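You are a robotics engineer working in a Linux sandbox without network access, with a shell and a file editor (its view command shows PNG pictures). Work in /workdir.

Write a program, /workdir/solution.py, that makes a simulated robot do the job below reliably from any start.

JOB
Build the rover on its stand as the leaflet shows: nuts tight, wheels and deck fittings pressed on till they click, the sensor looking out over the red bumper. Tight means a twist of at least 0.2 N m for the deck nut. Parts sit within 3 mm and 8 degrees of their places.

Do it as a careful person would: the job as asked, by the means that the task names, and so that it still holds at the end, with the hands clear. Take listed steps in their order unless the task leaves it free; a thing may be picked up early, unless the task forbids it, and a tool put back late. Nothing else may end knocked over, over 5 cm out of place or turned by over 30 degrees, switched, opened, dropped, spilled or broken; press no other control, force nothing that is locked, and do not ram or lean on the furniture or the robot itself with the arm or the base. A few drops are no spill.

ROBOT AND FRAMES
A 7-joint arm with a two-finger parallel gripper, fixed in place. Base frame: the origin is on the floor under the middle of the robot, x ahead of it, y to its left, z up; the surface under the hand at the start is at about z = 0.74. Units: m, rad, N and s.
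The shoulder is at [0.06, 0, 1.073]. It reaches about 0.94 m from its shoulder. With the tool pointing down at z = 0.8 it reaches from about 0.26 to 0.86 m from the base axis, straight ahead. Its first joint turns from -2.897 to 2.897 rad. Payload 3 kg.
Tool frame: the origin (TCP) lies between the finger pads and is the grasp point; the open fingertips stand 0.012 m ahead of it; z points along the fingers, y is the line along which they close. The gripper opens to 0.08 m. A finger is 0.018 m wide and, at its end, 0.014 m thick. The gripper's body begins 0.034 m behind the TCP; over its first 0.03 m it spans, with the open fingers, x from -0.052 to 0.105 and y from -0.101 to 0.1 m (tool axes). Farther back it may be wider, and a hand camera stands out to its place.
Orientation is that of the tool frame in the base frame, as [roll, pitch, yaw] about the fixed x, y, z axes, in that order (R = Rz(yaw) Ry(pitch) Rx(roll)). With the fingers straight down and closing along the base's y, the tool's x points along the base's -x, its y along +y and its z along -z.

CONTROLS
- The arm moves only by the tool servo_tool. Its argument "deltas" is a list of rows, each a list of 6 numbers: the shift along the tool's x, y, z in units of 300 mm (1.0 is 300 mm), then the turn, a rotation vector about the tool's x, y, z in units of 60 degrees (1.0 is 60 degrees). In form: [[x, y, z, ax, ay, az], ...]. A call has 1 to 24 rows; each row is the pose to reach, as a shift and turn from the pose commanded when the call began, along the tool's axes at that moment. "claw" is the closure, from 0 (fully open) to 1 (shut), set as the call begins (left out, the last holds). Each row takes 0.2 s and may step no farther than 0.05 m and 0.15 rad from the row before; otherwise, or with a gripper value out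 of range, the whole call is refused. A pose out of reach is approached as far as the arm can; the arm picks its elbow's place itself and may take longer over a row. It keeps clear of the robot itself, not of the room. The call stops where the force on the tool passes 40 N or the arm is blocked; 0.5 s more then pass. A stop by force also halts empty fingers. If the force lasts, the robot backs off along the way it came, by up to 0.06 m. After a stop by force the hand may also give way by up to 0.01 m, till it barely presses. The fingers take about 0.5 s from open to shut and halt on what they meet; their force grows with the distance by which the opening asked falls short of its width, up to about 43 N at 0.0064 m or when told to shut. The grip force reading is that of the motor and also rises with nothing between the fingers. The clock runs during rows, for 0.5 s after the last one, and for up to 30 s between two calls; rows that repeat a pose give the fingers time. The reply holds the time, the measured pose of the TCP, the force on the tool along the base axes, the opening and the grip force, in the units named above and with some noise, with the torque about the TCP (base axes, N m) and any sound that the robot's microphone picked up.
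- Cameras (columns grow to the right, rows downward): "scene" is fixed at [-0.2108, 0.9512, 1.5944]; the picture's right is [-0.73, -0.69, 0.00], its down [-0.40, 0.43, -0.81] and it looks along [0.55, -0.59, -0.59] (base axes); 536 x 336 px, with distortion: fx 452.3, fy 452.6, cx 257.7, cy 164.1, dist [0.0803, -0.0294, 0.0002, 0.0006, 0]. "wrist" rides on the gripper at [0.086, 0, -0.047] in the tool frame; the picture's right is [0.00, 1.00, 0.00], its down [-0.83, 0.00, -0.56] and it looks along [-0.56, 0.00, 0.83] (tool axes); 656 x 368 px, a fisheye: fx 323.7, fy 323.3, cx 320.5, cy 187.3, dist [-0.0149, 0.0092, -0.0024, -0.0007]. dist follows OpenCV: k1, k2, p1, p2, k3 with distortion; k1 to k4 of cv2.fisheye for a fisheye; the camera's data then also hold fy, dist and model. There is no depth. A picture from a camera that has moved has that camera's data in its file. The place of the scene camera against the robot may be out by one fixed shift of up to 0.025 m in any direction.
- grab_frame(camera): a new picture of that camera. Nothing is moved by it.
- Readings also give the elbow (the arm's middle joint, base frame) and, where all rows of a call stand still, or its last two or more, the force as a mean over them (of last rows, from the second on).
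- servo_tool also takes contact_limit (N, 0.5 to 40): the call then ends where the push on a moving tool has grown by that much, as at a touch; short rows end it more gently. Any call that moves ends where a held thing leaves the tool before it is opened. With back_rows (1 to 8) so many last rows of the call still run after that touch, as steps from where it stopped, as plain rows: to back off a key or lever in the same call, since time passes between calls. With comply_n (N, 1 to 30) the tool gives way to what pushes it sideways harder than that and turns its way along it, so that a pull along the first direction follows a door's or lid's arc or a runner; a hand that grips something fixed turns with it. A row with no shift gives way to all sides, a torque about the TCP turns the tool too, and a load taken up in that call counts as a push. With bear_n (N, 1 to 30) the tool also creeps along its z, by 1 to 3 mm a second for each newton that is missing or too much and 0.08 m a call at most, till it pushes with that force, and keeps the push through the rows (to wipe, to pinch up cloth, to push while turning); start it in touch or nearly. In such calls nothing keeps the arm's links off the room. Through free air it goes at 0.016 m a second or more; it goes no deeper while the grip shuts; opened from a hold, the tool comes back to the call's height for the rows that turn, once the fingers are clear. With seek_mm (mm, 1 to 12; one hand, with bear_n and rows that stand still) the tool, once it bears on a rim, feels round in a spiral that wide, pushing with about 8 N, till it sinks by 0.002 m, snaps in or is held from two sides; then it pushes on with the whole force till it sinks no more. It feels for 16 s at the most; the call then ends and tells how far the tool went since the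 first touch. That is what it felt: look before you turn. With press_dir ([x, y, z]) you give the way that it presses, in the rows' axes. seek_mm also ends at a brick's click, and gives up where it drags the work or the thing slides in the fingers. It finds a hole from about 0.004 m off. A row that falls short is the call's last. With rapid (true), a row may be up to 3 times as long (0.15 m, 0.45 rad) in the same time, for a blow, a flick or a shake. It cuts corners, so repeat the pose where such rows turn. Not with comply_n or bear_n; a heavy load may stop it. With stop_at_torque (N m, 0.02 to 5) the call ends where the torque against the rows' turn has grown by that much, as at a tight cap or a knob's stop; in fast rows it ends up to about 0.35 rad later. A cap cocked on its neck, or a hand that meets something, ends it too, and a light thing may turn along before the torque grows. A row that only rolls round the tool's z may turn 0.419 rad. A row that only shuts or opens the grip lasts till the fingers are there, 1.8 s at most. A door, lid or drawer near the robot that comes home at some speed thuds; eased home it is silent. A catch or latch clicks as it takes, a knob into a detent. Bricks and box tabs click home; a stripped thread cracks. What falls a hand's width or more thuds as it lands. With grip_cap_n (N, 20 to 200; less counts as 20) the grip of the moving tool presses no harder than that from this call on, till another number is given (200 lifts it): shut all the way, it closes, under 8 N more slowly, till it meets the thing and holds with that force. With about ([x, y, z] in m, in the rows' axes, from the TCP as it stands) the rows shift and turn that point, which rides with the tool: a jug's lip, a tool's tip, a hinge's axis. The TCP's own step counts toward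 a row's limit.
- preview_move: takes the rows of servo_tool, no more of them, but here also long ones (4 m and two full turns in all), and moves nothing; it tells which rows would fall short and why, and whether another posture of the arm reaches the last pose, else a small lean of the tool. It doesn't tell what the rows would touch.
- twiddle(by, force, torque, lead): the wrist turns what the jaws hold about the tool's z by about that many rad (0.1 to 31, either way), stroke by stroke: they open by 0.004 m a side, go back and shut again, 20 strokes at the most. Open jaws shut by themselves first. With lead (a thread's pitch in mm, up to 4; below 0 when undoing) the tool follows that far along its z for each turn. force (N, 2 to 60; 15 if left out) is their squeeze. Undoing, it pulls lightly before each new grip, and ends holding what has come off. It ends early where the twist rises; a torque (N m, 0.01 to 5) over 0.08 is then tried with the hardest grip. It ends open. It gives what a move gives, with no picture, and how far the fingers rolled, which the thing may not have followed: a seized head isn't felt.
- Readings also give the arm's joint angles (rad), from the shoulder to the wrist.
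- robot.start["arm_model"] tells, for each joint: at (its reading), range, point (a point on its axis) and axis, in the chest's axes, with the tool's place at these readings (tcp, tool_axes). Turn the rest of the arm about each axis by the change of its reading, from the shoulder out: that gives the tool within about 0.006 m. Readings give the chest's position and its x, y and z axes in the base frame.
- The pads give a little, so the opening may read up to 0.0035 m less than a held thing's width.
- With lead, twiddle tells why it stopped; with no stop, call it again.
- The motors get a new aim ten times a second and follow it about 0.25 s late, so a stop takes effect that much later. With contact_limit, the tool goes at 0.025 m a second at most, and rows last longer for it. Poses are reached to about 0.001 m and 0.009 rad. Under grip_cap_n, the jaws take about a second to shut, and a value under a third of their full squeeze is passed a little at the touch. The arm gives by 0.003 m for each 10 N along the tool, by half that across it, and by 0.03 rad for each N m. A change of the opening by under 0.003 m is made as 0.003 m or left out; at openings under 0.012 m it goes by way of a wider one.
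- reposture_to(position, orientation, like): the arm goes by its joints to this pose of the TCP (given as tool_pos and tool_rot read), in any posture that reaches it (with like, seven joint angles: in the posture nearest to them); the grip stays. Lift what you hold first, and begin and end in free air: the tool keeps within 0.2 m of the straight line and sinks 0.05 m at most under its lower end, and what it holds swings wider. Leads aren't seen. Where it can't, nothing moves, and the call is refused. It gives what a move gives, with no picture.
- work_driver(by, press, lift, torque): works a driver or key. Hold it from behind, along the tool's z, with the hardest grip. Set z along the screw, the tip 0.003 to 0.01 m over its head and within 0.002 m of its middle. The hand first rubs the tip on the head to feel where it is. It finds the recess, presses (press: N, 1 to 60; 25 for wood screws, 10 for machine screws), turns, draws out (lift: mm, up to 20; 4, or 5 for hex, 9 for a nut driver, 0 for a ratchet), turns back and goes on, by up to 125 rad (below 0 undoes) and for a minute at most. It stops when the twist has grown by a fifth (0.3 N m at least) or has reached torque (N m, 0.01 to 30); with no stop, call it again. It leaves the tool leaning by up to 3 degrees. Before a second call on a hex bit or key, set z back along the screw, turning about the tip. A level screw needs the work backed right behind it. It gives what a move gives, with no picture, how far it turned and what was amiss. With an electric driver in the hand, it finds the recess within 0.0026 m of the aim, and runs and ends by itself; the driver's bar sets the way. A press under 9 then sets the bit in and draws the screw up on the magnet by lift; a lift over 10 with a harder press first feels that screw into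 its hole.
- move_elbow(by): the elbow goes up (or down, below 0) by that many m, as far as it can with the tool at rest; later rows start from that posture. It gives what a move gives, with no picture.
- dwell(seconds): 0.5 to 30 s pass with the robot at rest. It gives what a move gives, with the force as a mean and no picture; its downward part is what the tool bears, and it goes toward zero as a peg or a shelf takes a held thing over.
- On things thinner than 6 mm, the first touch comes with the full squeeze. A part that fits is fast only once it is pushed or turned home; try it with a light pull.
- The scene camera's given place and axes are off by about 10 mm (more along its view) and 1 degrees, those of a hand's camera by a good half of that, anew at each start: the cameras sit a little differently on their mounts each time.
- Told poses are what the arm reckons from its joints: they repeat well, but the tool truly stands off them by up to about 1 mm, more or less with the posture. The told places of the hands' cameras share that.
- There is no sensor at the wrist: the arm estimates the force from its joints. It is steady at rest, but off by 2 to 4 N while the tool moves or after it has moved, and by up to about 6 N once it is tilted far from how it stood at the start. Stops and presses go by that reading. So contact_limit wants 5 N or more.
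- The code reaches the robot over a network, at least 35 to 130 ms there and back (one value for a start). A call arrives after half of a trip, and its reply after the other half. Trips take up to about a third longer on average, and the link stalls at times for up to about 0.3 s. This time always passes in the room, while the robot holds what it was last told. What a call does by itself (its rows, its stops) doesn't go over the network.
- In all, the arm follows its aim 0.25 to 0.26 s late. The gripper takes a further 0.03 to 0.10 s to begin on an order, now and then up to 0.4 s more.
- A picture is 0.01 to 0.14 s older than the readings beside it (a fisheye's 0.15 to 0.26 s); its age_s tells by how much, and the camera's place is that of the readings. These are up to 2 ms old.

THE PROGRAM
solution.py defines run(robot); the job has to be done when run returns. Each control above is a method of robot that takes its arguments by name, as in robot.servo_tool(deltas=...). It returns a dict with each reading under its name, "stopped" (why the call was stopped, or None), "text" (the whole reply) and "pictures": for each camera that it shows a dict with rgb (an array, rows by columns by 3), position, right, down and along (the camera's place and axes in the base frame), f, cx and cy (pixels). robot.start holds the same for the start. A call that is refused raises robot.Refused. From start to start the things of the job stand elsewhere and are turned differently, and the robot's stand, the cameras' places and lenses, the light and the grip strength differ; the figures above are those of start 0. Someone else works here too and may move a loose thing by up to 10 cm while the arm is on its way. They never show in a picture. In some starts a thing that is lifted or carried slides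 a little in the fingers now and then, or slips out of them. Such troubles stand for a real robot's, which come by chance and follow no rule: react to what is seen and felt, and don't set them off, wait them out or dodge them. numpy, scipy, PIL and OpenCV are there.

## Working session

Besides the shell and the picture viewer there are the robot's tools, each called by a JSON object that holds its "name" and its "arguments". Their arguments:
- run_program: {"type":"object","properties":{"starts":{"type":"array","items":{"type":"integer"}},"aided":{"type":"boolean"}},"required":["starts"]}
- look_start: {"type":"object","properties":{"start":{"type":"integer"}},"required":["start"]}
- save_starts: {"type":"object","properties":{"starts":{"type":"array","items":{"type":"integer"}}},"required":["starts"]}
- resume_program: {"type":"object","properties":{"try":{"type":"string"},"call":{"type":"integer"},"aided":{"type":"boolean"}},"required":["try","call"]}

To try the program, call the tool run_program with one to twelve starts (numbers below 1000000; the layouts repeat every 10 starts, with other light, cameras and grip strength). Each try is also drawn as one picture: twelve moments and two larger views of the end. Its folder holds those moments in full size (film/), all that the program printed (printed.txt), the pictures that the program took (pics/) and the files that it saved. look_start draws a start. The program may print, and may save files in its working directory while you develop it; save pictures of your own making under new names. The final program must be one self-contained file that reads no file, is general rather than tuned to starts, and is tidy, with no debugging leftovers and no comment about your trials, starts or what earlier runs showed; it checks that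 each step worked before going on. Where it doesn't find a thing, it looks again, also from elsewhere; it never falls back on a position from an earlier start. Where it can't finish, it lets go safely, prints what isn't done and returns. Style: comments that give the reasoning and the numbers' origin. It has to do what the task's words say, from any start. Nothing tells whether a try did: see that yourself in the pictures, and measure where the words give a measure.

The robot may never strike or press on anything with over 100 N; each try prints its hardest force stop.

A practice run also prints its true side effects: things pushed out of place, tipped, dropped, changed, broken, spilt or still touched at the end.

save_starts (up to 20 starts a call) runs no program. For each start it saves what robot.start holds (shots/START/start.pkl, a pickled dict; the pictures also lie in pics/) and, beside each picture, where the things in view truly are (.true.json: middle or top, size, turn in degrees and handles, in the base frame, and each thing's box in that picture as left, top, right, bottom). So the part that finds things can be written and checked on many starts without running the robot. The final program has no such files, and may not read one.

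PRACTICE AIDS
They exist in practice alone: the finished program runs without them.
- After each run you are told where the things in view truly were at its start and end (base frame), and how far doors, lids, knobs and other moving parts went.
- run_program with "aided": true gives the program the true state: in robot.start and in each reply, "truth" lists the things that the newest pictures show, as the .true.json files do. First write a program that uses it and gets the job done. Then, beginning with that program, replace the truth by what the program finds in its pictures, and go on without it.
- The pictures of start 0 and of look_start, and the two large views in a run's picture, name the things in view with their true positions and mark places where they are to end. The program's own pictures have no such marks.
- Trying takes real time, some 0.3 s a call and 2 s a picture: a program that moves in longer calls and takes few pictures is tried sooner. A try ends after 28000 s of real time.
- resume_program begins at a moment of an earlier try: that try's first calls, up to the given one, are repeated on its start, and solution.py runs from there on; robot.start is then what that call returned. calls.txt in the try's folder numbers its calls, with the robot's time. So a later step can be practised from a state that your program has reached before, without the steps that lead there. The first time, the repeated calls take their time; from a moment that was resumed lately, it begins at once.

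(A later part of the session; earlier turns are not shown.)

```bash
cd /workdir; cat src/i_job.py src/j_job.py
```

```text
# ---------------------------------------------------------------------------
# Handling one part
# ---------------------------------------------------------------------------
# How well the camera places a part between the pads, in the tool's axes.
IN_HAND = np.array([1.2 * MM, 0.8 * MM, 1 * MM, 0.3 * DEG, 2 * DEG, 0.3 * DEG])
TOUCH = 7  # N: just above the noise of the force reading


class Hand:
    def __init__(self, arm, scene):
        self.arm, self.scene = arm, scene
        self.grasp = self.origin = None  # how the part in the fingers was taken, and where it lay

    def take(self, part, grasp, planner):
        """Returns False, with the part untouched, if a close look calls for a new plan."""
        arm, scene, name = self.arm, self.scene, part.kind.name
        before = part.T
        arm.failed.append(before @ grasp.hold)  # till it has worked
        arm.travel(before @ grasp.hold @ shift(z=-planner.hover), scene.room(), grasp.opening)
        if not scene.confirm(part, [arm.picture()]):
            raise Trouble(f"the {name} is not where it was")
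        tool = part.T @ grasp.hold
        distance, angle = gap(before @ grasp.hold, tool)
        if distance > 5 * MM or angle > 8 * DEG or planner.entry(tool, grasp.opening) < 0.5 * GAP:
            arm.failed.pop()
            return False
        for limit in (TOUCH, TOUCH + 3):  # a single touch may be the reading's noise
            if arm.line(tool, 0.005, contact_limit=limit) or gap(arm.T, tool)[0] < 3 * MM:
                break
        else:
            self.withdraw()
            raise Trouble(f"the fingers met something on their way round the {name}")
        error = inv(tool) @ arm.T
        arm.grip(0)
        note("gripped", name, arm.opening, grasp.width, mm(error), arm.force, "lean", lean(tool) / DEG)  #D
        if not grasp.least - 4 * MM < arm.opening < grasp.width + 2.5 * MM:
            arm.grip(grasp.opening)
            self.withdraw()
            raise Trouble(f"the {name} is not squarely in the fingers")
        # The pads centre the part and square it up; only the arm's error along them stays.
        arm.load, arm.hold = part, grasp.hold @ shift(error[0, 3], 0, error[2, 3]) @ rot_y(rotvec(error)[1])
        self.grasp, self.origin = grasp, arm.T @ inv(arm.hold)
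        if not arm.rows([moved(arm.T, step) for step in grasp.exit]) and arm.reading["stopped"] or not self.holding():
            raise Trouble(f"the {name} did not come along")
        arm.failed.pop()
        return True

    def holding(self):
        return self.arm.opening > self.grasp.least - 5 * MM

    def withdraw(self):
        self.arm.line(self.arm.T @ shift(z=-HOVER))

    def release(self, spare):
        """Open by this much more than the part's width, and draw the hand back."""
        self.arm.load = None
        self.arm.grip(self.arm.opening + spare + 2 * MM)  # the opening reads up to 2 mm short
        self.withdraw()

    def check_hold(self, picture):
        """See whether the part has slid down between the pads, and allow for that."""
        arm, part = self.arm, self.arm.load
        others, trials = near(part, self.scene.bodies()), []
        for drop in np.array([0, 3, 5, 7, 9, 11]) * MM:
            seen = Part(part.kind, moved(part.T, -drop * EZ))
            share, _ = fit(seen, [picture], others, IN_HAND, arm.T, (4, 3, 2, 2))
            trials.append((share, (part.middle - seen.middle)[2]))
        share, drop = max(trials)
        note("in hand", part.kind.name, trials[0][0], share, drop / MM, arm.opening, truly(arm.load, arm.T))  #D
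        if share > 0.42 and drop > 2.2 * MM:  # a chance match stays under 0.4; the camera is good to 2 mm
            note("SLID")  #D
            part.T = moved(part.T, -drop * EZ)
            arm.hold = inv(part.T) @ arm.T

    def put(self, T, steps=(0.033 * EZ, 0.012 * EZ)):
        """Set the part down at T, coming in by these steps.  It may hang up to 12 mm lower than it was taken."""
        arm, part = self.arm, self.arm.load
        arm.travel(moved(T @ arm.hold, steps[0]), self.scene.room())
        tool = T @ arm.hold
        if arm.rows([moved(tool, step) for step in steps], contact_limit=TOUCH + 3):
            arm.line(moved(tool, -0.008 * EZ), 0.003, contact_limit=TOUCH)
        note("put", part.kind.name, mm(inv(T) @ part.T))  #D
        if not self.holding():
            raise Trouble(f"the {part.kind.name} has slipped out")
        if gap(arm.T, tool)[0] > 0.012 and T is not self.origin:
            arm.line(moved(arm.T, 0.03 * EZ))
            raise Trouble(f"something is where the {part.kind.name} was to be set down")
        arm.line(moved(arm.T, 0.7 * MM * EZ))  # so that it does not spring when it is let go
        part.T, part.vouched = T, False
        self.release(self.grasp.opening - self.grasp.width if T is self.origin else 2 * RELEASE)

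    def put_back(self):
        self.put(self.origin, self.grasp.exit[::-1])

    def install(self, seat, goal):
        """Fit the part in the hand; goal is its pose on the seat, in the chassis' frame."""
        arm, scene = self.arm, self.scene
        part, chassis, name = arm.load, scene.chassis, arm.load.kind.name
        way = chassis.T[:3, :3] @ seat.way

        def tool(short):
            return moved(chassis.T @ goal @ arm.hold, -way * short)

        def short():
            return (tool(0)[:3, 3] - arm.T[:3, 3]) @ way

        def engaged():
            """Past the rim, no shorter than a slide in the pads explains, and on the axis but for the rover's play."""
            return short() < min(seat.entry - 3 * MM, 12 * MM) and gap(tool(short()), arm.T)[0] < 3.5 * MM

        def home():
            note("   short", short() / MM, mm(inv(tool(short())) @ arm.T))  #D
            if not self.holding():
                raise Trouble(f"the {name} has slipped out")
            return "snap" in arm.heard if seat.clicks else short() < seat.loose + 2 * MM

        def bear(force, **options):
            arm.rows([arm.T] * 3, bear_n=force, press_dir=[float(v) for v in way @ arm.T[:3, :3]], **options)

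        arm.travel(tool(seat.entry + 0.025), scene.room())
        picture = arm.picture()
        self.check_hold(picture)
        scene.refit_rover([picture])
        arm.heard, seat.tries = "", seat.tries + 1
        if arm.line(tool(seat.entry + 0.011)) and self.holding():
            arm.line(tool(-0.006), 0.003, contact_limit=10)
        # On the rim the hand feels for the hole.  Push fits catch 3 mm before home, and take up to 30 N.
        if not home() and not seat.clicks:
            bear(12)
        if not home() and (short() > 3.5 * MM or not seat.clicks):
            bear(25 if seat.clicks else 12, seek_mm=4 if seat.tries == 1 else 6)
        for force in (18, 28, 38) * seat.clicks:
            if not home() and engaged():
                arm.line(tool(-0.016), 0.002, contact_limit=force)
        done = home()
        self.ease(way)
        # A push fit that has gone part of the way on is not pulled off again: the rover would come with it.
        if not done and not engaged():
            arm.line(moved(arm.T, -way * (seat.entry + 0.025 - short())))
            raise Trouble(f"the {name} did not find its seat")
        self.finish(seat, part, chassis.T @ goal, None if done else short())

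    def ease(self, way):
        """Take the push off.  The arm gives 0.3 mm for each N."""
        if -self.arm.force @ way > 6:
            self.arm.line(moved(self.arm.T, way * (self.arm.force @ way) * 0.35 * MM))

    def rescue(self, seat, part, home, tool, width):
        """Finish a part that lies on its own seat.  At home, `tool` would hold it across this width."""
        arm = self.arm
        arm.travel(tool @ shift(z=-HOVER), self.scene.room(), width + 2 * RELEASE)
        if seat.loose:
            arm.line(moved(tool, (part.T[2, 3] - home[2, 3]) * EZ), 0.005, contact_limit=TOUCH + 3)
            arm.grip(0)
        self.finish(seat, part, home, (home - part.T)[:3, 3] @ self.scene.chassis.T[:3, :3] @ seat.way)

    def finish(self, seat, part, home, short):
        """Screw or press home a part that is this short of it (None: it clicked), leave it, and check that it sits."""
        arm, scene = self.arm, self.scene
        part.fitted, seat.part = True, part
        try:
            if seat.loose:
                self.screw(home[:3, 3])
            if arm.load or seat.loose:
                self.release(RELEASE)
            part.T = home
            if not (short is None or self.press(seat, short) if seat.clicks else scene.seated(part)):
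                raise Trouble(f"the {part.kind.name} does not sit on its seat")
        except Trouble:
            seat.part = arm.load = None
            scene.parts.remove(part)
            raise
        if part.kind.name in ("nut", "wheel"):  # these turn or shove the rover in its stand
            scene.refit_rover(scene.views(scene.chassis.middle, CLOSE, (0,)))

    def press(self, seat, short):
        """Push a part home with the tips of the shut fingers.  Returns whether it clicked or was home already."""
        arm, part = self.arm, seat.part
        way = self.scene.chassis.T[:3, :3] @ seat.way
        if not self.scene.seated(part, -way * max(short, 0)):
            return False
        back = part.T[:3, 3] + way * (part.points - part.T[:3, 3]).dot(way).min()
        # On a wheel's cap it is the edge of the fingertips that bears, so the hand leans out by 11 degrees.
        tool = frame(0.2 * way - EZ, way * np.sign(arm.T[:3, 0] @ way) if abs(way[2]) < 0.5 else arm.T[:3, 0], back)
        tool = tool @ shift(-9 * MM * round(tool[:3, 0] @ way), 0, -12 * MM)
        start = moved(tool, -way * (seat.entry + 0.01))
        arm.travel(start, self.scene.room(), 0)
        arm.heard = ""
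        for force in (20, 38):
            if "snap" not in arm.heard:
                arm.line(moved(tool, 0.016 * way), 0.002, contact_limit=force)
        self.ease(way)
        short = (tool[:3, 3] - arm.T[:3, 3]) @ way
        note("pressed", short / MM, arm.heard)  #D
        arm.line(start)
        return "snap" in arm.heard or -3 * MM < short < 1 * MM

    def screw(self, axis):
        """Run the nut down its thread (1 mm pitch, about 40 rad) and tighten it to well over 0.2 N m."""
        arm = self.arm
        arm.load = None
        arm.grip(arm.opening + 9 * MM)
        arm.line(frame(-EZ, arm.T[:3, 0], np.r_[axis[:2], arm.T[2, 3]]))
        for call in range(6):  # the wrist gets about 17 rad done in a call
            risen = "stopped" in arm.call("twiddle", by=31, force=20, torque=0.45, lead=1)["text"]
            if (risen or call >= 2) and self.tight():
                return
        print("The twist of a nut could not be felt to rise; it was turned till the pads slipped.")

    def tight(self):
        """Whether the nut, tried slowly with the hardest grip, stands up to 0.22 N m within 0.15 rad."""
        arm = self.arm
        arm.rows([arm.T @ rot_z(-0.14 * k) for k in range(1, 6)])
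        arm.rows([arm.T @ rot_z(0.1 * k) for k in range(1, 3)])  # takes up the joint's own friction
        arm.grip(0)
        arm.rows([arm.T @ rot_z(0.015 * k) for k in range(1, 11)], stop_at_torque=0.22)
        tight = "torque grew" in arm.reading["text"]
        arm.grip(arm.opening + 9 * MM)
        return tight


# ---------------------------------------------------------------------------
# The job
# ---------------------------------------------------------------------------
class Stuck(Exception):
    """Trying again would not help."""


class Job:
    def __init__(self, robot):
        self.arm = Arm(robot)
        self.scene = Scene(self.arm)
        self.hand = Hand(self.arm, self.scene)
        self.steps = seats()
        self.spot = None  # where to look after a trouble, if not where the hand is
        self.baffled = 0  # how often in a row no plan was found

    def free_seats(self, kind=None):
        return [seat for step in self.steps for seat in step if kind in (None, seat.kind) and not seat.part]

    def planner(self, part, bodies=None, targets=None):
        scene = self.scene
        bodies = scene.bodies(part) if bodies is None else bodies
        targets = targets or self.free_seats(part.kind)
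        spots = free_spots(part, bodies + [scene.leaflet], scene.chassis.T, scene.table)
        return Planner(self.arm, part, bodies, scene.leaflet, scene.chassis.T, targets, spots, self.baffled > 0)

    def rescue(self, part):
        """Finish a part that has come down on a seat of its own."""
        chassis = self.scene.chassis.T
        for seat in self.free_seats(part.kind):
            offset = seat.T[:3, 3] - apply(inv(chassis), part.T[:3, 3])
            short = offset @ seat.way
            home = min((chassis @ seat.T @ S for S in part.kind.alike), key=lambda T: gap(T, part.T)[1])
            if part.kind.fold and not seat.clicks and part.off(home) > 3 * MM:
                continue  # it is caught on its pocket's wall or the like, and has to come off again
            if np.linalg.norm(offset - short * seat.way) < 2.5 * MM and gap(home, part.T)[1] < 12 * DEG and \
                    -3 * MM < short < (seat.entry - MM if seat.clicks else seat.loose + 2.5 * MM):
                planner = self.planner(part, targets=[seat])
                for grasp in filter(planner.seating, grasps(part.kind, home, (0,))):
                    note("RESCUE", part.kind.name, short / MM)  #D
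                    self.hand.rescue(seat, part, home, planner.seating(grasp)[1], grasp.width)
                    return True
        return False

    def fit_directly(self, part):
        planner = self.planner(part)
        plan = planner.direct(part.T)
        if plan:
            grasp, seat, tool = plan
            goal = inv(self.scene.chassis.T) @ tool @ inv(grasp.hold)
            note("FIT", part.kind.name, part.middle, "cost", grasp.cost)  #D
            if self.hand.take(part, grasp, planner):
                self.hand.install(seat, goal)
        return bool(plan)

    def move(self, part):
        """Set the part down where, or the way up that, it is nearer to being fitted."""
        planner = self.planner(part)
        plan = planner.staged(part.T)
        if plan:
            grasp, place = plan
            note("MOVE", part.kind.name, part.middle, "cost", grasp.cost, "to", place[:3, 3], place[2, :3])  #D
            if self.hand.take(part, grasp, planner):
                self.hand.put(place)
        return bool(plan)

    def make_room(self, part):
        """Move a loose neighbour that keeps the hand from the part."""
        scene = self.scene
        effort = self.planner(part).effort(part.T)
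        for other in sorted(near(part, scene.loose(), 0.11), key=lambda p: np.linalg.norm(p.middle - part.middle)):
            if self.planner(part, scene.bodies(part, other)).effort(part.T) < effort - 0.3 and self.move(other):
                return True
        return False

    def threatened(self, part):
        """Whether the rover, as it grows, will come to be in the way of this part."""
        scene = self.scene
        if np.linalg.norm(part.middle - scene.chassis.middle) > 0.25 or part.cleared is part.T:
            return False
        number = next(i for i, step in enumerate(self.steps) if step[0].kind is part.kind)
        now = [b for b in scene.bodies() if b not in scene.loose()]
        coming = [Body(seat.kind.shape, scene.chassis.T @ seat.T)
                  for step in self.steps[:number + 1] for seat in step if not seat.part]
        if self.planner(part, now + coming).effort(part.T) > self.planner(part, now).effort(part.T) + 3:
            return True
        part.cleared = part.T
        return False

    def advance(self, kind):
        """Fit one part of this kind, or bring one nearer to being fitted."""
        scene = self.scene
        if not scene.loose(kind):
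            scene.review(scene.chassis.middle)
        own = scene.loose(kind)
        if not own:
            raise Stuck(f"a {kind.name} is nowhere to be seen")
        if any(map(self.rescue, own)):
            return
        first = [p for p in scene.loose() if self.threatened(p)]
        for action, parts in ((self.fit_directly, [p for p in first if p in own]),
                              (self.move, first), (self.make_room, first),
                              (self.fit_directly, own), (self.move, own), (self.make_room, own)):
            if any(map(action, parts)):
                self.baffled = 0
                return
        self.spot, self.baffled = own[0].middle, self.baffled + 1
        note("BAFFLED", [(np.round(apply(inv(scene.chassis.T), p.middle) / MM), p.T[2, :3]) for p in own])  #D
        raise (Trouble if self.baffled < 4 else Stuck)(f"there is no way to take a {kind.name}")

    def empty_hand(self):
        """Put back what the hand still holds.  Returns the place that it was at."""
        arm, hand = self.arm, self.hand
        spot = apply(arm.T, [0, 0, 0 if arm.load else HOVER])
        if arm.load:
            arm.grip(0)
            if hand.holding():
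                hand.put_back()
            else:
                self.scene.parts.remove(arm.load)
                hand.release(RELEASE)  # the fingers may have shut on a stud
        return spot

    def do(self, step):
        """Carry out one step of the leaflet.  After a trouble, look the place over and go on from what is there."""
        troubled, self.baffled = False, 0
        for _ in range(16 + 6 * len(step)):
            if all(seat.part for seat in step):
                return
            try:
                if troubled:
                    spot = self.empty_hand()
                    self.scene.review(spot if self.spot is None else self.spot)
                troubled, self.spot = False, None
                self.advance(step[0].kind)
            except (Trouble, np.linalg.LinAlgError) as trouble:
                print(f"Trying again, because {trouble}.")
                note("TROUBLE", trouble)  #D
                troubled = True
                DEV["troubles"] += 1  #D
                assert DEV["troubles"] < 45  #D
            checkpoint(self, step[0].kind.name)  #D
        if not all(seat.part for seat in step):
            raise Stuck(f"a {step[0].kind.name} could not be fitted")

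    def stand_clear(self):
        arm, scene = self.arm, self.scene
        try:
            self.empty_hand()
        except Trouble:  # then set it down right here
            arm.line(moved(arm.T, (TABLE_Z - arm.T[2, 3]) * EZ), 0.005, contact_limit=TOUCH)
            self.hand.release(2 * RELEASE)
        if not (scene.chassis and scene.look(scene.chassis.middle, 0.3)):
            arm.line(moved(arm.T, HOVER * EZ))


def run(robot):
    job = Job(robot)
    try:
        job.scene.survey()
        checkpoint(job, "survey")  #D
        for step in job.steps:
            job.do(step)
    except (Trouble, Stuck, np.linalg.LinAlgError) as reason:
        print(f"Giving up, because {reason}.")
    left = [seat.kind.name for seat in job.free_seats()]
    print("Not fitted: " + ", ".join(left) + "." if left else "The rover is built.")
    job.stand_clear()
```

```bash
cd /workdir; cat src/g_plan.py; cat dev/pc.py dev/rp.py dev/t58.py
```

```text
# ---------------------------------------------------------------------------
# Planning how to take a part and where to put it
# ---------------------------------------------------------------------------
GAP = 2 * MM      # the least that the hand keeps from any thing
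LOW = 1.6 * MM    # ... and from the table, whose height is better known
HOVER = 0.065     # from this far behind a grasp the camera sees the part in the middle of its picture
RELEASE = 5 * MM  # the fingers let go by opening this much wider than the part
TILTS = range(-60, 61, 5)
SHALLOW = (0, 0), (6 * MM, 0), (0, 5 * MM), (0, 9 * MM)  # in a tight place the fingers stop short, backward or upward


class Seat:
    """Where a part belongs: its pose on the chassis, the way it goes on, and how far that is from the first touch."""

    def __init__(self, name, T, entry, way=-EZ):
        self.kind, self.T, self.entry, self.way = KINDS[name], T, entry * MM, way
        self.clicks = name in ("wheel", "control unit", "beacon", "sensor")
        self.loose = 7 * MM if name == "nut" else 0  # a nut slides on only as far as its thread
        self.part = None
        self.tries = 0


def seats():
    """The leaflet's steps 2 to 10, in its order."""
    def at(x, y, z, R=np.eye(4)):
        return shift(x * MM, y * MM, z * MM) @ R

    # Each motor's shaft points outward, its yellow end toward the nearer end of the chassis.
    motors = [at(39 * sx, 40 * sy, 11, frame(-sx * sy * EZ, -sx * EX)) for sx, sy in CORNERS]
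    return [
        [Seat("power pack", at(0, 0, 9.5), 6)],
        [Seat("motor", T, 6) for T in motors],
        [Seat("spacer", at(52 * s, 0, 11), 40) for s in (1, -1)],
        [Seat("deck", at(0, 0, 22), 18)],
        [Seat("nut", at(52 * s, 0, 33), 14) for s in (1, -1)],
        [Seat("wheel", at(58.5 * sx, 65.4 * sy, 11, frame(sy * EY, EX)), 10, -sy * EY) for sx, sy in CORNERS],
        [Seat("control unit", at(0, 0, 37), 16)],
        [Seat("beacon", at(95, 38 * s, 26), 8) for s in (1, -1)],
        [Seat("sensor", at(95, 0, 26), 9)]]


class Grasp:
    def __init__(self, hold, width, cost, rest):
        self.hold, self.width, self.cost = hold, width, cost  # hold: the tool's pose in the part's frame
        self.rest = rest  # how the part is to lie when it is set down
        self.least = width  # the width once the part has squared up to the pads
        self.opening = self.exit = None


def grasps(kind, T, tilts, rest=None, skews=(0,)):
    """Ways to hold a part that lies at T, tilted about the closing axis by each of these degrees.

    With a rest, they also serve to set it down that way up; without, to fit it.  A skewed
    grasp closes so many degrees off the part's own axes; that will do to pull it out of a corner."""
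    found, rests = [], None if rest is None else rest @ kind.alike
    for (rank, (point, axis, least)), skew in itertools.product(enumerate(kind.grips), skews):
        axes = ring(24) if not kind.fold and not axis[2] else np.array([axis, -axis])
        for y in axes @ (rot_z(skew * DEG) @ T)[:3, :3].T:
            if abs(y[2]) > (0.05 if skew else 0.55):
                continue
            upright, width = frame(-EZ + y * y[2], np.cross(EZ, y), apply(T, point)), least
            if skew:
                # Gripped near its diagonal, the part would square up the other way round.
                breadth = np.ptp(kind.shape.points @ np.cross(T[2, :3], rot_z(-skew * DEG)[:3, :3] @ y @ T[:3, :3]))
                if abs(skew) * DEG > 0.75 * np.arctan2(breadth, least):
                    continue
                p = apply(inv(upright) @ T, kind.shape.points)
                across = p[np.abs(p[:, 0]) < 0.012, 1]
                upright, width = upright @ shift(y=(across.min() + across.max()) / 2), np.ptp(across)
            for tilt, (back, up) in itertools.product(tilts, [(0, 0)] if rest is None else SHALLOW):
                tool = moved(upright @ rot_y(tilt * DEG) @ shift(z=-back), up * EZ)
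                rise = max(LOW - Room.height(tool, width + 0.016), kind.rise if rest is None else 0)
                hold, more, steep, down = inv(T) @ moved(tool, rise * EZ), 0, abs(tilt) * DEG, None
                if rest is not None:
                    down = rests[(rests[:, 2, :3] @ hold[:3, 2]).argmin()]
                    more = max(LOW - Room.height(down @ hold, width + 0.01), 0)
                    hold, steep = moved(hold, more * down[2, :3]), max(steep, lean(down @ hold))
                # The pads reach 12 mm past the TCP, so it may stand off the grip's point by nearly that.
                off = rise + back + up
                if max(off, more) < 11.5 * MM and off + more < 18 * MM and steep < 61 * DEG and width < OPEN - 7 * MM:
                    cost = rank + (off + more) / (8 * MM) + 3 * steep + 6 * abs(y[2]) + 3 * bool(skew) + abs(skew) / 20
                    found.append(Grasp(hold, width, cost, down))
                    found[-1].least = min(least, width)
    return found


class Planner:
    """Plans for one part, among the bodies that are there besides it.

    A bold plan may swing the elbow far out and come at the part from close by."""

    def __init__(self, arm, part, bodies, leaflet, chassis, targets, spots, bold):
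        self.arm, self.kind, self.chassis, self.spots = arm, part.kind, chassis, spots
        self.failed = arm.failed_at(part)
        self.place = part.middle
        self.hover, self.swivel = (0.4 * HOVER, 1.5) if bold else (HOVER, 0.8)
        self.goals = [(seat, chassis @ seat.T @ S) for seat in targets for S in part.kind.alike]
        self.seatings = {}
        self.room = Room(bodies, leaflet)

    def strain(self, tools):
        """The arm's strain at each of these poses or at the hover behind it."""
        tools = np.reshape(tools, (-1, 4, 4))
        strain = self.arm.strain(tools, self.room, self.swivel)
        good = strain < np.inf
        hovers = tools[good] @ shift(z=-self.hover)
        strain[good] = np.maximum(strain[good], self.arm.strain(hovers, self.room, self.swivel))
        return strain

    def entry(self, tool, opening):
        """The clearance of the hand as it comes down its own axis to the pose."""
        clear = FAR
        for back in (0, 0.012, 0.03, HOVER):
            clear = min(clear, self.room.clearance(tool @ shift(z=-back), opening))
            if clear < 0.5 * GAP:
                break
        return clear

    def exit(self, T, grasp):
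        """The steps by which to lift the held part out; None if it is hemmed in."""
        tool = T @ grasp.hold
        back = -tool[:3, 2]
        snug = min(self.room.load_clearance(Body(self.kind.shape, T)), 1.5 * MM) - 0.5 * MM

        def free(step, hand=GAP, load=snug):
            return self.room.clearance(moved(tool, step), grasp.width) > hand and \
                self.room.load_clearance(Body(self.kind.shape, moved(T, step))) > load

        # From under the rover a part first has to come out sideways.
        ways = [(0 * EZ, EZ), (0 * EZ, back)] + [(d * out, EZ) for d in (0.015, 0.04, 0.07)
                                                 for out in (*self.outward(T), unit(back * [1, 1, 0]))]
        for aside, way in ways:
            path = [3 * MM * EZ + aside * k for k in (0.5, 1)]
            path += [path[-1] + d * way for d in (0.008, 0.018, 0.03, 0.045, HOVER)]
            if all(map(free, path)) and self.arm.strain([moved(tool, path[-1])], self.room, self.swivel)[0] < np.inf:
                roomy = way is EZ and all(free(step, 3 * GAP, 3 * GAP) for step in path[-3:])
                return path[:-2] if roomy else path  # in the open, the way across takes over from 33 mm up
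        return None

    def outward(self, T):
        """The directions that lead a part at T away from the chassis."""
        x, y = (np.sign(apply(inv(self.chassis), T[:3, 3])[i]) * self.chassis[:3, i] for i in (0, 1))
        return x, y, unit(x + y)

    def can_take(self, T, grasp):
        """Whether the hand gets in and out.  Settles how wide it opens and which way it leaves."""
        tool = T @ grasp.hold
        if Room([Body(self.kind.shape, T)], None).clearance(tool, grasp.width + 4 * MM) < 1.2 * MM:
            return False
        for spare, least in ((16, 2 * GAP), (11, 1.5 * GAP), (7, GAP)):
            grasp.opening = min(grasp.width + spare * MM, OPEN)
            if self.entry(tool, grasp.opening) >= least:
                grasp.exit = self.exit(T, grasp)
                return grasp.exit is not None
        return False

    def takes(self, T, options):
        """Those of the grasps that can be made, the plain and roomy ones first.

        The dearer a check, the later it comes: each stage can only add to the cost of a grasp."""
        queue = sorted((g.cost + 4 * sum(gap(T @ g.hold, tool)[1] < 0.3 for tool in self.failed), i, 0)
                       for i, g in enumerate(options))
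        while queue:
            if queue[0][2] == 0:
                batch = [heapq.heappop(queue) for _ in range(min(len(queue), 100))]
                fresh = [(cost, i) for cost, i, stage in batch if stage == 0]
                strains = self.strain([T @ options[i].hold for _, i in fresh])
                reached = [(cost + strain, i, 1) for (cost, i), strain in zip(fresh, strains) if strain < np.inf]
                for item in [b for b in batch if b[2]] + reached:
                    heapq.heappush(queue, item)
                continue
            cost, i, stage = heapq.heappop(queue)
            grasp = options[i]
            if stage == 1:
                room = self.room.clearance(T @ grasp.hold, grasp.width + 7 * MM)
                if room >= GAP:
                    heapq.heappush(queue, (cost + 3 * max(1 - room / 0.01, 0), i, 2))
            elif self.can_take(T, grasp):
                grasp.cost = cost
                yield grasp

    def shifts(self, T, rest):
        """The grasps with which the part can be taken and set down in this rest."""
        yield from self.takes(T, grasps(self.kind, T, TILTS, rest))
        if (rest @ self.kind.alike)[:, 2, :3].dot(T[2, :3]).max() > 0.98 and (self.kind.fold or abs(T[2, 2]) < 0.5):
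            yield from self.takes(T, grasps(self.kind, T, TILTS, rest, (-40, -20, 20, 40)))

    def effort(self, T):
        """The cost of the easiest way to get the part out at all."""
        rest = max(self.kind.rests, key=lambda R: (R @ self.kind.alike)[:, 2, :3].dot(T[2, :3]).max())
        return next((g.cost for g in self.shifts(T, rest)), np.inf)

    def seating(self, grasp):
        """The best seat for a part held so, and the tool's pose there; None if the hand can't get to any.

        Parts are fitted with the tool pointing down, except that a wheel may be held at a slant."""
        hold = grasp.hold if self.kind.fold else rot_z(-heading(grasp.hold[:, 1])) @ grasp.hold
        key = tuple(np.round(np.r_[hold[:3, 3] / MM, hold[:3, 1:3].ravel() * 10]) + 0.0)
        if key not in self.seatings:
            limit = (50 if self.kind.name == "wheel" else 3) * DEG
            goals = [(seat, T @ hold) for seat, T in self.goals if lean(T @ hold) < limit]
            costs = self.strain([tool for _, tool in goals]) + \
                [4 * lean(tool) + 8 * np.linalg.norm(tool[:2, 3] - self.place[:2]) for _, tool in goals]
            best = np.inf, None
            for cost, i in sorted(zip(costs, itertools.count())):
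                seat, tool = goals[i]
                if cost < best[0]:
                    start = moved(tool, -self.chassis[:3, :3] @ seat.way * (seat.entry + 0.012))
                    clear = min(self.entry(tool, grasp.width + RELEASE), self.entry(start, grasp.width))
                    cost += 3 * max(1 - clear / 0.006, 0)
                    if clear > 0.5 * GAP and cost < best[0]:
                        best = cost, goals[i]
            self.seatings[key] = best[1]
        return self.seatings[key]

    def direct(self, T):
        """A grasp with which the part goes straight to a seat: (grasp, seat, the tool's pose there), or None."""
        wheel = self.kind.name == "wheel"
        if not self.turns_needed(T):
            options = grasps(self.kind, T, (0, 10, -10, 20, -20, 32, -32, 45, -45) if wheel else (0,))
            for grasp in itertools.islice(self.takes(T, options), 30):
                if self.seating(grasp):
                    return (grasp, *self.seating(grasp))
        return None

    def turns_needed(self, T):
        """How many quarter turns lie between a part at T and the nearest of its seats."""
        nearest = max(T[2, :3] @ goal[2, :3] for _, goal in self.goals)
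        if self.kind.name == "wheel":  # lying with its cap up, it is taken and fitted at a slant
            return int(T[2, 2] < -0.7)
        return int(round(np.arccos(np.clip(nearest, -1, 1)) / (np.pi / 2)))

    def puts(self, start, grasp):
        """Poses in which the part, taken so from the start, can be set down at a free spot; the short ways first."""
        poses = [shift(*spot) @ rot_z(yaw) @ grasp.rest for spot in self.spots for yaw in np.arange(0, 360, 30) * DEG]
        tools = [T @ grasp.hold for T in poses]
        costs = self.strain(tools) + np.arange(len(tools)) // 12 * 0.3
        for i in np.argsort(costs + [0.5 * gap(start, T)[1] for T in poses]):
            if costs[i] < 3 and self.entry(tools[i], grasp.width + 2 * RELEASE) > 3 * GAP and \
                    self.room.load_clearance(Body(self.kind.shape, poses[i])) > 0.015:
                yield poses[i]

    def staged(self, T, must_turn=False):
        """A grasp and a pose on the table that bring the part nearer to being fitted: (grasp, pose), or None.

        That is a quarter turn toward its seat or, failing that, a move to where such a turn or the fitting works."""
        needed, tried = self.turns_needed(T), set()
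        for rest in sorted(self.kind.rests, key=self.turns_needed):
            turns = self.turns_needed(rest)
            if turns > needed - must_turn:
                break
            for grasp in itertools.islice(self.shifts(T, rest), 6 if must_turn else 16):
                for put in itertools.islice(self.puts(T, grasp), 12 if must_turn else None):
                    key = tuple(np.round(put[:3, 2 * (not self.kind.fold):].ravel(), 2) + 0.0)
                    if key not in tried and (self.direct(put) or 0 < turns < needed or
                                             (turns and not must_turn and self.staged(put, True))):
                        return grasp, put
                    tried.add(key)
        return None


def free_spots(part, bodies, chassis, table):
    """Roomy places to set the part down: between things that lie on the table, in easy reach, off the rover."""
    grid = np.stack(np.meshgrid(np.arange(-0.3, 0.3, 0.015), np.arange(-0.6, 0.6, 0.015), 0), -1).reshape(-1, 3)
    grid = grid[(np.abs(grid[:, 0] - 0.01) > 0.16) | (np.abs(grid[:, 1]) > 0.15)]
    points = apply(chassis, grid)
    points[:, 2] = TABLE_Z + 0.01
    reach = np.hypot(points[:, 0], points[:, 1])
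    inside = np.array([cv2.pointPolygonTest(table, (float(x), float(y)), True) for x, y, _ in points])
    room = np.min([b.distance(points) for b in bodies], 0) - min(part.shape.radius, 0.06)
    merit = np.minimum(room, 0.07) - 0.3 * np.maximum(np.abs(reach - 0.53) - 0.13, 0) \
        + 0.3 * np.minimum(inside, 0.08) - 0.08 * np.linalg.norm(points - part.middle, axis=1)
    merit[(inside < 0.5 * part.shape.radius) | (room < 0.015) | (reach < 0.33)] = -np.inf
    spots = []
    while len(spots) < 8 and merit.max() > -np.inf:
        spots.append(points[merit.argmax(), :2])
        merit[np.linalg.norm(points[:, :2] - spots[-1], axis=1) < 0.05] = -np.inf
    return spots
# pictures by call number: pc.py RUN call call ... -> v/a.png (3 a row)
import sys,glob,cv2,numpy as np
d='runs/'+sys.argv[1]
F=sorted(glob.glob(d+'/pics/*wrist.png'),key=lambda f:int(f.split('/')[-1].split('_')[0]))
G=[0]+[int(l.split()[0]) for l in open(d+'/calls.txt') if 'grab_frame' in l]
ims=[]
for c in sys.argv[2:]:
    i=G.index(int(c)); im=cv2.imread(F[i])[:,60:596].copy(); cv2.putText(im,f'call {c}',(5,20),0,0.7,(0,0,255),2); ims.append(im)
while len(ims)%3: ims.append(0*ims[0])
cv2.imwrite('v/a.png',np.vstack([np.hstack(ims[k:k+3]) for k in range(0,len(ims),3)]))
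# replay helper for runs of the final build
exec(open('dev/lib.py').read())
class Run:
    def __init__(s,name):
        s.d='runs/'+name
        s.F=sorted(glob.glob(s.d+'/pics/*wrist.png'),key=lambda f:int(f.split('/')[-1].split('_')[0]))
        s.G=[0]+[int(l.split()[0]) for l in open(s.d+'/calls.txt') if 'grab_frame' in l]
        s.mount=np.eye(4)
        P=[s.pic(c) for c in s.G[1:11]]
        ch=search(ROVER,1,[P[0]],[],lambda p:True,**UNTRUE)[0]; ch.T=levelled(ch.T)
        for _ in range(2): s.mount,share=calibrate(ch,P,s.mount)
        s.fixed=[ch,Body(STAND,ch.T)]
        for p in P[:5]: p.T=p.told@s.mount
        s.chassis=ch; s.P=P; s.leaflet=find_leaflet(P[:5],ch)
        print('mount',s.mount[:3,3]/MM,share)
    def pic(s,c,opening=0.08):
        fn=s.F[s.G.index(c)]; j=json.load(open(fn[:-4]+'.json')); j['rgb']=cv2.imread(fn)[...,::-1].copy()
        T=frame(j['along'],j['right'],j['position'])@inv(CAMERA)
        return Picture(j,s.mount,fingers(T,opening))
exec(open('dev/rp.py').read())
R=Run('024_start31222'); K=KINDS['nut']
spot=np.array([0.464,0.31,0.753])
P=[R.pic(c,0.01) for c in (257,278,280,283,300,326,342,344,346,367,369,371)]
def shape(R1,r,h,H=14): return Shape(rod("brass",R1,EZ,(h-H/2,H/2)),rod("brass",r,EZ,(-H/2,h-H/2)),rod("hole",3,EZ,(-H/2-.02,H/2+.02)))
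S=shape(12.75,8,4); best=(0,None)
for a in range(0,360,20):
    b=Body(S,moved(frame(level(a*DEG),EZ),spot)); s=fit(b,P[:4],[],ON_TABLE,reaches=WIDE)[0]
    if s>best[0]: best=(s,b.T)
print(best); T=best[1]
res=[]
for R1,r,h,H in itertools.product((12.5,12.75,13),(7.5,8,8.5),(3.5,4,4.5),(14,)):
    b=Body(shape(R1,r,h,H),T); s=fit(b,P,[],ASKEW)[0]; res.append((s,R1,r,h,H,b))
res.sort(key=lambda t:-t[0])
for x in res[:8]: print(x[:5],x[5].T[:3,3],x[5].T[:3,2])
b=res[0][5]
ims=[overlay(p,[b],sc=6,pad=8,gain=150) for p in P[:6]]
# as laid, and fitted
for c,T in ((232,None),(243,None)):
    p=R.pic(c,0.04); spot=np.array([0.322,0.169,0.747]) if c==232 else np.array([0.464,0.31,0.747])
    spot=min(blobs(p,p.labels,K.key,0.747),key=lambda t:np.linalg.norm(t[0]-spot))[0]
    for sh,fl in ((NUT,0),(b.shape,0),(b.shape,np.pi)):
        q=Body(sh,shift(*spot[:2],TABLE_Z+7*MM)@rot_x(fl)); print(c,fl,fit(q,[p],[],ON_TABLE,reaches=WIDE),q.T[:3,3]); ims.append(overlay(p,[q],sc=4,pad=8,gain=150))
mont(ims,6,'v/a.png')
```

```bash
cd /workdir; cat src/f_arm.py; ls runs | tail -30
```

```text
# ---------------------------------------------------------------------------
# The arm
# ---------------------------------------------------------------------------
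class Trouble(Exception):
    """A step did not go as planned; the caller makes things safe and tries again."""


class Kinematics:
    """The arm's own model, to tell beforehand what it can reach and along which way."""

    def __init__(self, start):
        model = start["arm_model"]
        chest = pose(start["chest position"], np.array(start["chest axes"]).T)
        self.at = np.array(model["at"])
        self.low, self.high = np.array(model["range"]).T
        self.points = apply(chest, model["point"])
        self.axes = unit(np.array(model["axis"]) @ chest[:3, :3].T)
        tool = np.array(model["tool_axes"])
        self.home = chest @ frame(tool[2], tool[0], model["tcp"])
        self.shoulder = self.points[0]
        self.cross = np.cross(np.eye(3), self.axes[:, None])

    def forward(self, q):
        """Tool poses, joint points and joint axes for a batch of postures."""
        n = len(q)
        R, p = np.tile(np.eye(3), (n, 1, 1)), np.zeros((n, 3))
        points, axes = np.zeros((n, 7, 3)), np.zeros((n, 7, 3))
        a = (q - self.at)[..., None, None]
        turns = np.eye(3) + np.sin(a) * self.cross + (1 - np.cos(a)) * (self.cross @ self.cross)
        for j in range(7):
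            points[:, j], axes[:, j] = R @ self.points[j] + p, R @ self.axes[j]
            R = R @ turns[:, j]
            p = points[:, j] - R @ self.points[j]
        T = np.tile(np.eye(4), (n, 1, 1))
        T[:, :3, :3], T[:, :3, 3] = R, p
        return T @ self.home, points, axes

    def seed(self, T):
        """The plain elbow-up posture that faces each pose."""
        q = np.tile([0.0, 0.6, 0.0, 1.9, 0.0, 0.6, 0.0], (len(T), 1))
        wrist = T[:, :3, 3] - 0.2 * T[:, :3, 2] - self.shoulder
        q[:, 0] = np.arctan2(wrist[:, 1], wrist[:, 0])
        now = self.forward(q)[0]
        spin = Rotation.from_matrix(now[:, :3, :3].transpose(0, 2, 1) @ T[:, :3, :3]).as_quat()
        middle = (self.low[6] + self.high[6]) / 2
        q[:, 6] = middle + wrap(2 * np.arctan2(spin[:, 2], spin[:, 3]) - middle)
        return q

    def solve(self, T, q=None, margin=0.08):
        """Damped least squares for a batch of poses: postures, and which are reached."""
        T = np.asarray(T)
        q = self.seed(T) if q is None else np.array(np.broadcast_to(q, (len(T), 7)))
        margin = np.broadcast_to(margin, len(T))[:, None]
        low, high = self.low + margin, self.high - margin
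        low[:, 3:4] = 0.47 + 3.5 * margin  # the elbow is stretched at 0.47 rad; at 0.75 there are 7 mm to spare
        q = np.clip(q, low, high)
        miss, live = np.full(len(T), np.inf), np.arange(len(T))
        for k in range(30):
            now, points, axes = self.forward(q[live])
            spin = np.cross(now[:, :3, :3], T[live, :3, :3], axis=1).sum(2) / 2
            error = np.hstack([T[live, :3, 3] - now[:, :3, 3], 0.3 * spin])
            size = np.linalg.norm(error, axis=1) + ((now[:, :3, :3] * T[live, :3, :3]).sum((1, 2)) < 1)
            go = (size > 0.0005) & ((k < 8) | (size < 0.97 * miss[live]))
            miss[live], live = size, live[go]
            if not len(live):
                break
            J = np.concatenate([np.cross(axes, now[:, None, :3, 3] - points), 0.3 * axes], 2)[go]
            free = np.ones((len(live), 7, 1))
            for _ in range(2):  # a joint that is at its end and pushed outward sits the step out
                W = J * free
                step = (W @ np.linalg.solve(W.transpose(0, 2, 1) @ W + 0.0004 * np.eye(6), error[go, :, None]))[..., 0]
                free[((q[live] <= low[live]) & (step < 0)) | ((q[live] >= high[live]) & (step > 0))] = 0
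            step /= np.maximum(1, np.abs(step).max(1, keepdims=True) / 0.4)
            q[live] = np.clip(q[live] + step, low[live], high[live])
        return q, miss < 0.001


FAR = 0.02  # clearances beyond this are not told apart
HAND_BOXES = np.array([np.r_[s.T[:3, 3], s.half] for s in PALM.solids + FINGER.solids])


class Room:
    """Everything that the hand has to keep off."""

    def __init__(self, bodies, leaflet):
        self.leaflet = leaflet
        self.floor = 0 if leaflet else 0.27  # till the leaflet is found, the hand stays above its height
        self.clouds = [b.points for b in bodies + [leaflet] if b]
        self.balls = np.reshape([np.r_[b.middle, b.shape.radius] for b in bodies + [leaflet] if b], (-1, 4))
        self.tops = [(ball[:2], ball[3], cloud[:, 2].max()) for ball, cloud, _ in zip(self.balls, self.clouds, bodies)]

    def points(self, middle, radius, lowest, stride=1):
        close = np.linalg.norm(self.balls[:, :3] - middle, axis=1) < self.balls[:, 3] + radius + FAR
        points = np.vstack([self.clouds[i][::stride] for i in np.flatnonzero(close)] + [np.zeros((0, 3))])
        return points[points[:, 2] > lowest - FAR]

    @staticmethod
    def boxes(opening):
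        middle, half = HAND_BOXES[:, :3].copy(), HAND_BOXES[:, 3:]
        middle[len(PALM.solids):, 1] += opening / 2
        return middle, half

    @staticmethod
    def height(tool, opening=0.04):
        """How far the hand's lowest corner is above the table."""
        middle, half = Room.boxes(opening)
        x, y, z = tool[2, :3]
        return (middle @ [x, -abs(y), z] - half @ np.abs([x, y, z])).min() + tool[2, 3] - TABLE_Z

    def clearance(self, tool, opening):
        """The least distance from the hand to any thing.  The hand is alike on both sides of its y = 0."""
        middle, half = self.boxes(opening)
        for stride in (15, 1):  # a few of the points mostly show a collision already
            points = self.points(apply(tool, [0.02, 0, -0.08]), 0.17, TABLE_Z + self.height(tool), stride)
            p = tool[:3, :3].T @ (points - tool[:3, 3]).T
            p[1] = np.abs(p[1])
            p = p[:, (p[2] < 0.012 + FAR) & (p[1] < 0.102 + FAR) & (np.abs(p[0] - 0.027) < 0.079 + FAR)]
            squares = sum(np.maximum(np.abs(p[i] - middle[:, i, None]) - half[:, i, None], 0) ** 2 for i in range(3))
            if not squares.all():
                break
        return np.sqrt(squares.min(initial=FAR ** 2))

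    def load_clearance(self, body):
        points = self.points(body.middle, body.shape.radius, body.points[:, 2].min())
        points = points[np.linalg.norm(points - body.middle, axis=1) < body.shape.radius + FAR]
        return min(body.distance(points).min(), FAR) if len(points) else FAR

    def links_clear(self, joints):
        """For a batch of postures: whether wrist and forearm, 65 mm thick about their axes, pass."""
        links = np.stack([joints[:, 5], 0.6 * joints[:, 5] + 0.4 * joints[:, 3]], 1)
        clear = links[..., 2] > TABLE_Z + 0.08
        for middle, radius, top in self.tops:
            clear &= (links[..., 2] > top + 0.07) | (np.linalg.norm(links[..., :2] - middle, axis=2) > radius + 0.07)
        if self.leaflet:
            clear &= self.leaflet.distance(links) > 0.08
        return clear.all(1)


# The wrist camera in the tool frame, as far as choosing viewpoints needs it.
CAMERA = frame([-0.56, 0, 0.83], EY, (0.086, 0, -0.047))
OPEN = 0.08
CARRY = 0.028  # how far above the table a part is carried
LEVERS = np.array([0.8, 0.8, 0.5, 0.5, 0.25, 0.25, 0.15])  # how far each joint swings the hand, in m per rad


class Arm:
    def __init__(self, robot):
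        self.robot, self.reading = robot, robot.start
        self.kinematics = Kinematics(robot.start)
        self.mount = np.eye(4)
        self.load = None  # the part in the fingers ...
        self.hold = None  # ... and the tool's pose in that part's frame
        self.heard = ""
        self.failed = []  # the tool's poses in which taking a part went wrong

    @property
    def T(self):
        return pose(self.reading["tool_pos"], Rotation.from_euler("xyz", self.reading["tool_rot"]).as_matrix())

    @property
    def opening(self):
        return self.reading["grip_width"]

    @property
    def force(self):
        return np.array(self.reading["force"])

    def failed_at(self, part):
        return [tool for tool in self.failed if part.distance(tool[None, :3, 3])[0] < 0.012]

    def call(self, control, **arguments):
        try:
            self.reading = getattr(self.robot, control)(**arguments)
        except self.robot.Refused as refusal:
            raise Trouble(f"{control} was refused: {refusal}")
        self.heard += "".join(line for line in self.reading["text"].splitlines() if line.startswith("heard"))
        if self.load:
            self.load.T = self.T @ inv(self.hold)
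        return self.reading

    def rows(self, poses, **options):
        """Pass through these poses.  Returns whether the arm went all the way.

        A call's rows count from the pose last commanded, for which the measured one stands in."""
        origin = self.T
        for i in range(0, len(poses), 20):
            steps = [inv(origin) @ T for T in poses[i:i + 20]]
            deltas = [[float(v) for v in np.r_[D[:3, 3] / 0.3, rotvec(D) / (60 * DEG)]] for D in steps]
            reply = self.call("servo_tool", deltas=deltas, **options)
            if reply["stopped"] or "out of reach" in reply["text"]:
                return False
            origin = origin @ steps[-1]
        return True

    def line(self, T, step=0.02, **options):
        distance, angle = gap(self.T, T)
        n = int(max(distance / step, angle / 0.1)) + 1
        return self.rows([blend(self.T, T, k / n) for k in range(1, n + 1)], **options)

    def grip(self, opening):
        self.rows([self.T], claw=closure(opening))

    def picture(self):
        time.sleep(0.7)  # the arm settles, and the picture is up to 0.26 s old
        data = self.robot.grab_frame(camera="wrist")["pictures"]["wrist"]
        return Picture(data, self.mount, fingers(self.T, self.opening))

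    def strain(self, poses, room, swivel=0.8):
        """A cost for each pose that grows toward the joints' ends.

        It is inf where the arm can't get with its links clear of things and its elbow within `swivel` of upright."""
        if not len(poses):
            return np.zeros(0)
        model = self.kinematics
        q, good = model.solve(poses)
        good &= (np.abs(q[:, 2]) < swivel) & room.links_clear(model.forward(q)[1])
        excess = np.maximum([q[:, 3] - 2.75, 1.1 - q[:, 3], np.abs(q[:, 2]) - 0.3, -0.15 - q[:, 5]], 0)
        roll = q[:, 6] - (model.low[6] + model.high[6]) / 2
        return np.where(good, [8, 4, 3, 4] @ excess + roll ** 2 / 12, np.inf)

    def margin(self, T, room, width):
        """How far the hand at T, and what it holds, keep off things and off the table."""
        clear = min(room.clearance(T, width), room.height(T) - room.floor)
        return min(clear, room.load_clearance(Body(self.load.shape, T @ inv(self.hold)))) if self.load else clear

    def passes(self, T, room, width):
        """Whether the hand may go across at T, even if a loose thing has been moved.

        The empty hand passes over the tallest of them (a wheel, 61 mm).  A load goes just
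        over the flat ones (24 mm), so that it has not far to fall if it slips out."""
        lowest = room.height(T)
        if self.load:
            lowest = min(lowest, apply(T @ inv(self.hold), self.load.shape.points)[:, 2].min() - TABLE_Z)
        return lowest > (CARRY if self.load else 0.07) and self.margin(T, room, width) > 0.65 * FAR

    def across(self, ends, room, width, least):
        """Postures from above one end to above the other: no lower than `least`, nor higher than need be."""
        model = self.kinematics
        n = int(np.abs(ends[1] - ends[0]) @ LEVERS / 0.015) + 2
        seeds, index = np.linspace(*ends, n), np.arange(n)
        poses = model.forward(seeds)[0]
        a, b = poses[[0, -1], :3, 3]
        heights = np.maximum(np.linspace(a[2], b[2], n), least)
        if self.load and not least:  # the hand turns about its load, which stays over the table
            reach, angle = np.linspace(np.hypot(*a[:2]), np.hypot(*b[:2]), n), np.linspace(heading(a), heading(b), n)
            poses[:, 0, 3], poses[:, 1, 3] = reach * np.cos(angle), reach * np.sin(angle)
            heights[1:-1] = min(a[2], b[2])
        base = np.where(index < n / 2, a[2], b[2])
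        postures, blocked = seeds.copy(), np.ones(n, bool)
        for attempt in range(16):
            poses[:, 2, 3], before = (heights - 0.012 * np.abs(index - index[:, None])).max(1), poses[:, 2, 3].copy()
            new = np.flatnonzero(blocked | (poses[:, 2, 3] != before))
            # Away from the ends the arm draws back from its joints' limits, so it may not follow exactly.
            spare = 0.05 + 0.02 * np.minimum(index, index[::-1]) + 1.5 * np.maximum(poses[:, 2, 3] - base, 0)
            postures[new] = model.solve(poses[new], seeds[new], np.minimum(spare[new], 0.2))[0]
            reached, joints, _ = model.forward(postures[new])
            blocked[new] = [not (clear and self.passes(T, room, width))
                            for T, clear in zip(reached, room.links_clear(joints))]
            if not blocked.any():
                return postures
            heights = poses[:, 2, 3] + blocked * (0.008 + 0.003 * attempt)
        return None

    def way(self, goal, room, width, least):
        """Poses that lead up, across and down to the goal; None if there is no room."""
        model = self.kinematics
        ends = model.solve([self.T], self.reading["joint angles"], 0.02)[0][0], model.solve([goal])[0][0]
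        stops = self.across(ends, room, width, least)
        if stops is None:
            return None
        legs = []
        for T, q, top in zip((self.T, goal), ends, model.forward(stops[[0, -1]])[0]):
            rise = np.linspace(0, max(top[2, 3] - T[2, 3], 0), 5)[1:-1]
            legs.append([q, *model.solve([moved(T, h * EZ) for h in rise], q, np.minimum(0.05 + 1.5 * rise, 0.2))[0]])
        stops = [*legs[0], *stops, *legs[1][::-1]]
        q = np.vstack([np.linspace(u, v, int(np.abs(v - u) @ LEVERS / 0.012) + 2)[1:]
                       for u, v in zip(stops, stops[1:])])
        poses = model.forward(q)[0]
        # Going up and down, the way may be nearly as narrow as it is at its ends.
        narrow = min(3 * MM, *(0.6 * self.margin(T, room, width) - MM for T in (self.T, goal)))
        return [self.T, *poses, goal] if all(self.margin(T, room, width) > narrow for T in poses) else None

    def travel(self, goal, room, opening=None):
        """Go to the goal, within a few mm, at 0.2 m/s or with a load at half that."""
        options = {} if opening is None else {"claw": closure(opening)}
        # The arm places its elbow itself, so it may fall short where the model would not; a higher way helps then.
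        for least in (0, 0.92, 0.98, 1.08):
            way = self.way(goal, room, max(self.opening, opening or 0), least)
            if way:
                self.rows(thin(way, 0.022 if self.load else 0.04, 0.135), **options)
                if self.reading["stopped"]:
                    raise Trouble("the part slipped out" if "left the tool" in self.reading["text"] else
                                  "the arm was stopped on its way")
                distance, angle = gap(self.T, goal)
                if distance < 0.008 and angle < 0.05:
                    return
            note("travel: no way" if not way else "travel: fell short", least)  #D
        raise Trouble("the arm finds no way to get there")


def closure(opening):
    return float(np.clip(1 - opening / OPEN, 0, 1))


def thin(poses, step, angle):
    """As few of the poses after the first as keep the steps between them this short, and cut no corner."""
    kept = [poses[0]]
    for last, T in zip(poses, poses[1:]):
        chord, before = T[:3, 3] - kept[-1][:3, 3], last[:3, 3] - kept[-1][:3, 3]
        if np.linalg.norm(chord) > step or gap(T, kept[-1])[1] > angle or \
                np.linalg.norm(np.cross(before, unit(chord))) > 4 * MM:
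            kept.append(last)
    return kept[1:] + [poses[-1]]


def lean(T):
    """The tool's angle from straight down."""
    return np.arccos(np.clip(-T[2, 2], -1, 1))
021_start2484
021_start2595
021_start2606
021_start2717
021_start2828
021_start2939
022_start31000
022_start31111
022_start31222
022_start31333
022_start31444
022_start31555
022_start31666
022_start31777
022_start31888
022_start31999
022_start32121
022_start32343
024_start31222
024_start31888
024_start40010
024_start40121
024_start40232
024_start40343
024_start40454
024_start40565
024_start40676
024_start40787
024_start40898
024_start40909
```

```bash
cd /workdir; export OMP_NUM_THREADS=1; cat dev/ends.py; cat dev/troub.py; python3 dev/ends.py 024; ls runs/024_start40676; cat runs/024_start40676/printed.txt; cat runs/024_start40898/printed.txt
```

```text
import sys,glob,cv2,numpy as np
ims=[]
for d in sorted(glob.glob(f'runs/{sys.argv[1]}_start*')):
    f=sorted(glob.glob(d+'/pics/*wrist.png'))[-1]; im=cv2.imread(f)[30:340,165:475]
    im=cv2.resize(im,(400,400),interpolation=cv2.INTER_CUBIC); cv2.putText(im,d.split('start')[1],(5,20),0,0.7,(0,0,255),2); ims.append(im)
while len(ims)%4: ims.append(0*ims[0])
cv2.imwrite('v/a.png',np.vstack([np.hstack(ims[i:i+4]) for i in range(0,len(ims),4)]))
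import sys,glob,json,cv2,numpy as np,os
rows=[]
for d in sys.argv[1:]:
    d='runs/'+d
    F=sorted(glob.glob(d+'/pics/*wrist.png')); J=[json.load(open(f[:-4]+'.json')) for f in F]
    calls=[l.split() for l in open(d+'/calls.txt')]; G=[0]+[int(c[0]) for c in calls if c[-1]=='grab_frame']
    z=np.array([j['position'][2] for j in J])
    print(d,len(F),len(G)); i=12
    while i<len(F)-2:
        if (z[i:i+3]>0.93).all() and G[i+2]-G[i]<9 and G[i]-G[i-1]<25 and not (z[i-1]>0.93 and G[i]-G[i-1]<4):
            print('  review at pic',i,'call',G[i],'prev call',G[i-1], [ (c[1]) for c in calls[G[i-1]-1:G[i]]])
            ims=[cv2.imread(F[k])[:, 100:556] for k in (i-1,i,i+1)]
            cv2.putText(ims[0],f'{d[-4:]} call {G[i-1]}',(5,20),0,0.7,(0,0,255),2)
            rows.append(np.hstack(ims)); i+=3
        else: i+=1
for k in range(0,len(rows),4): cv2.imwrite(f'v/t{k//4}.png',np.vstack(rows[k:k+4]))
print(len(rows))
calls.txt
film
film.png
pics
printed.txt
solution.py
Trying again, because the arm was stopped on its way.
The rover is built.
Trying again, because there is no way to take a spacer.
The rover is built.
```

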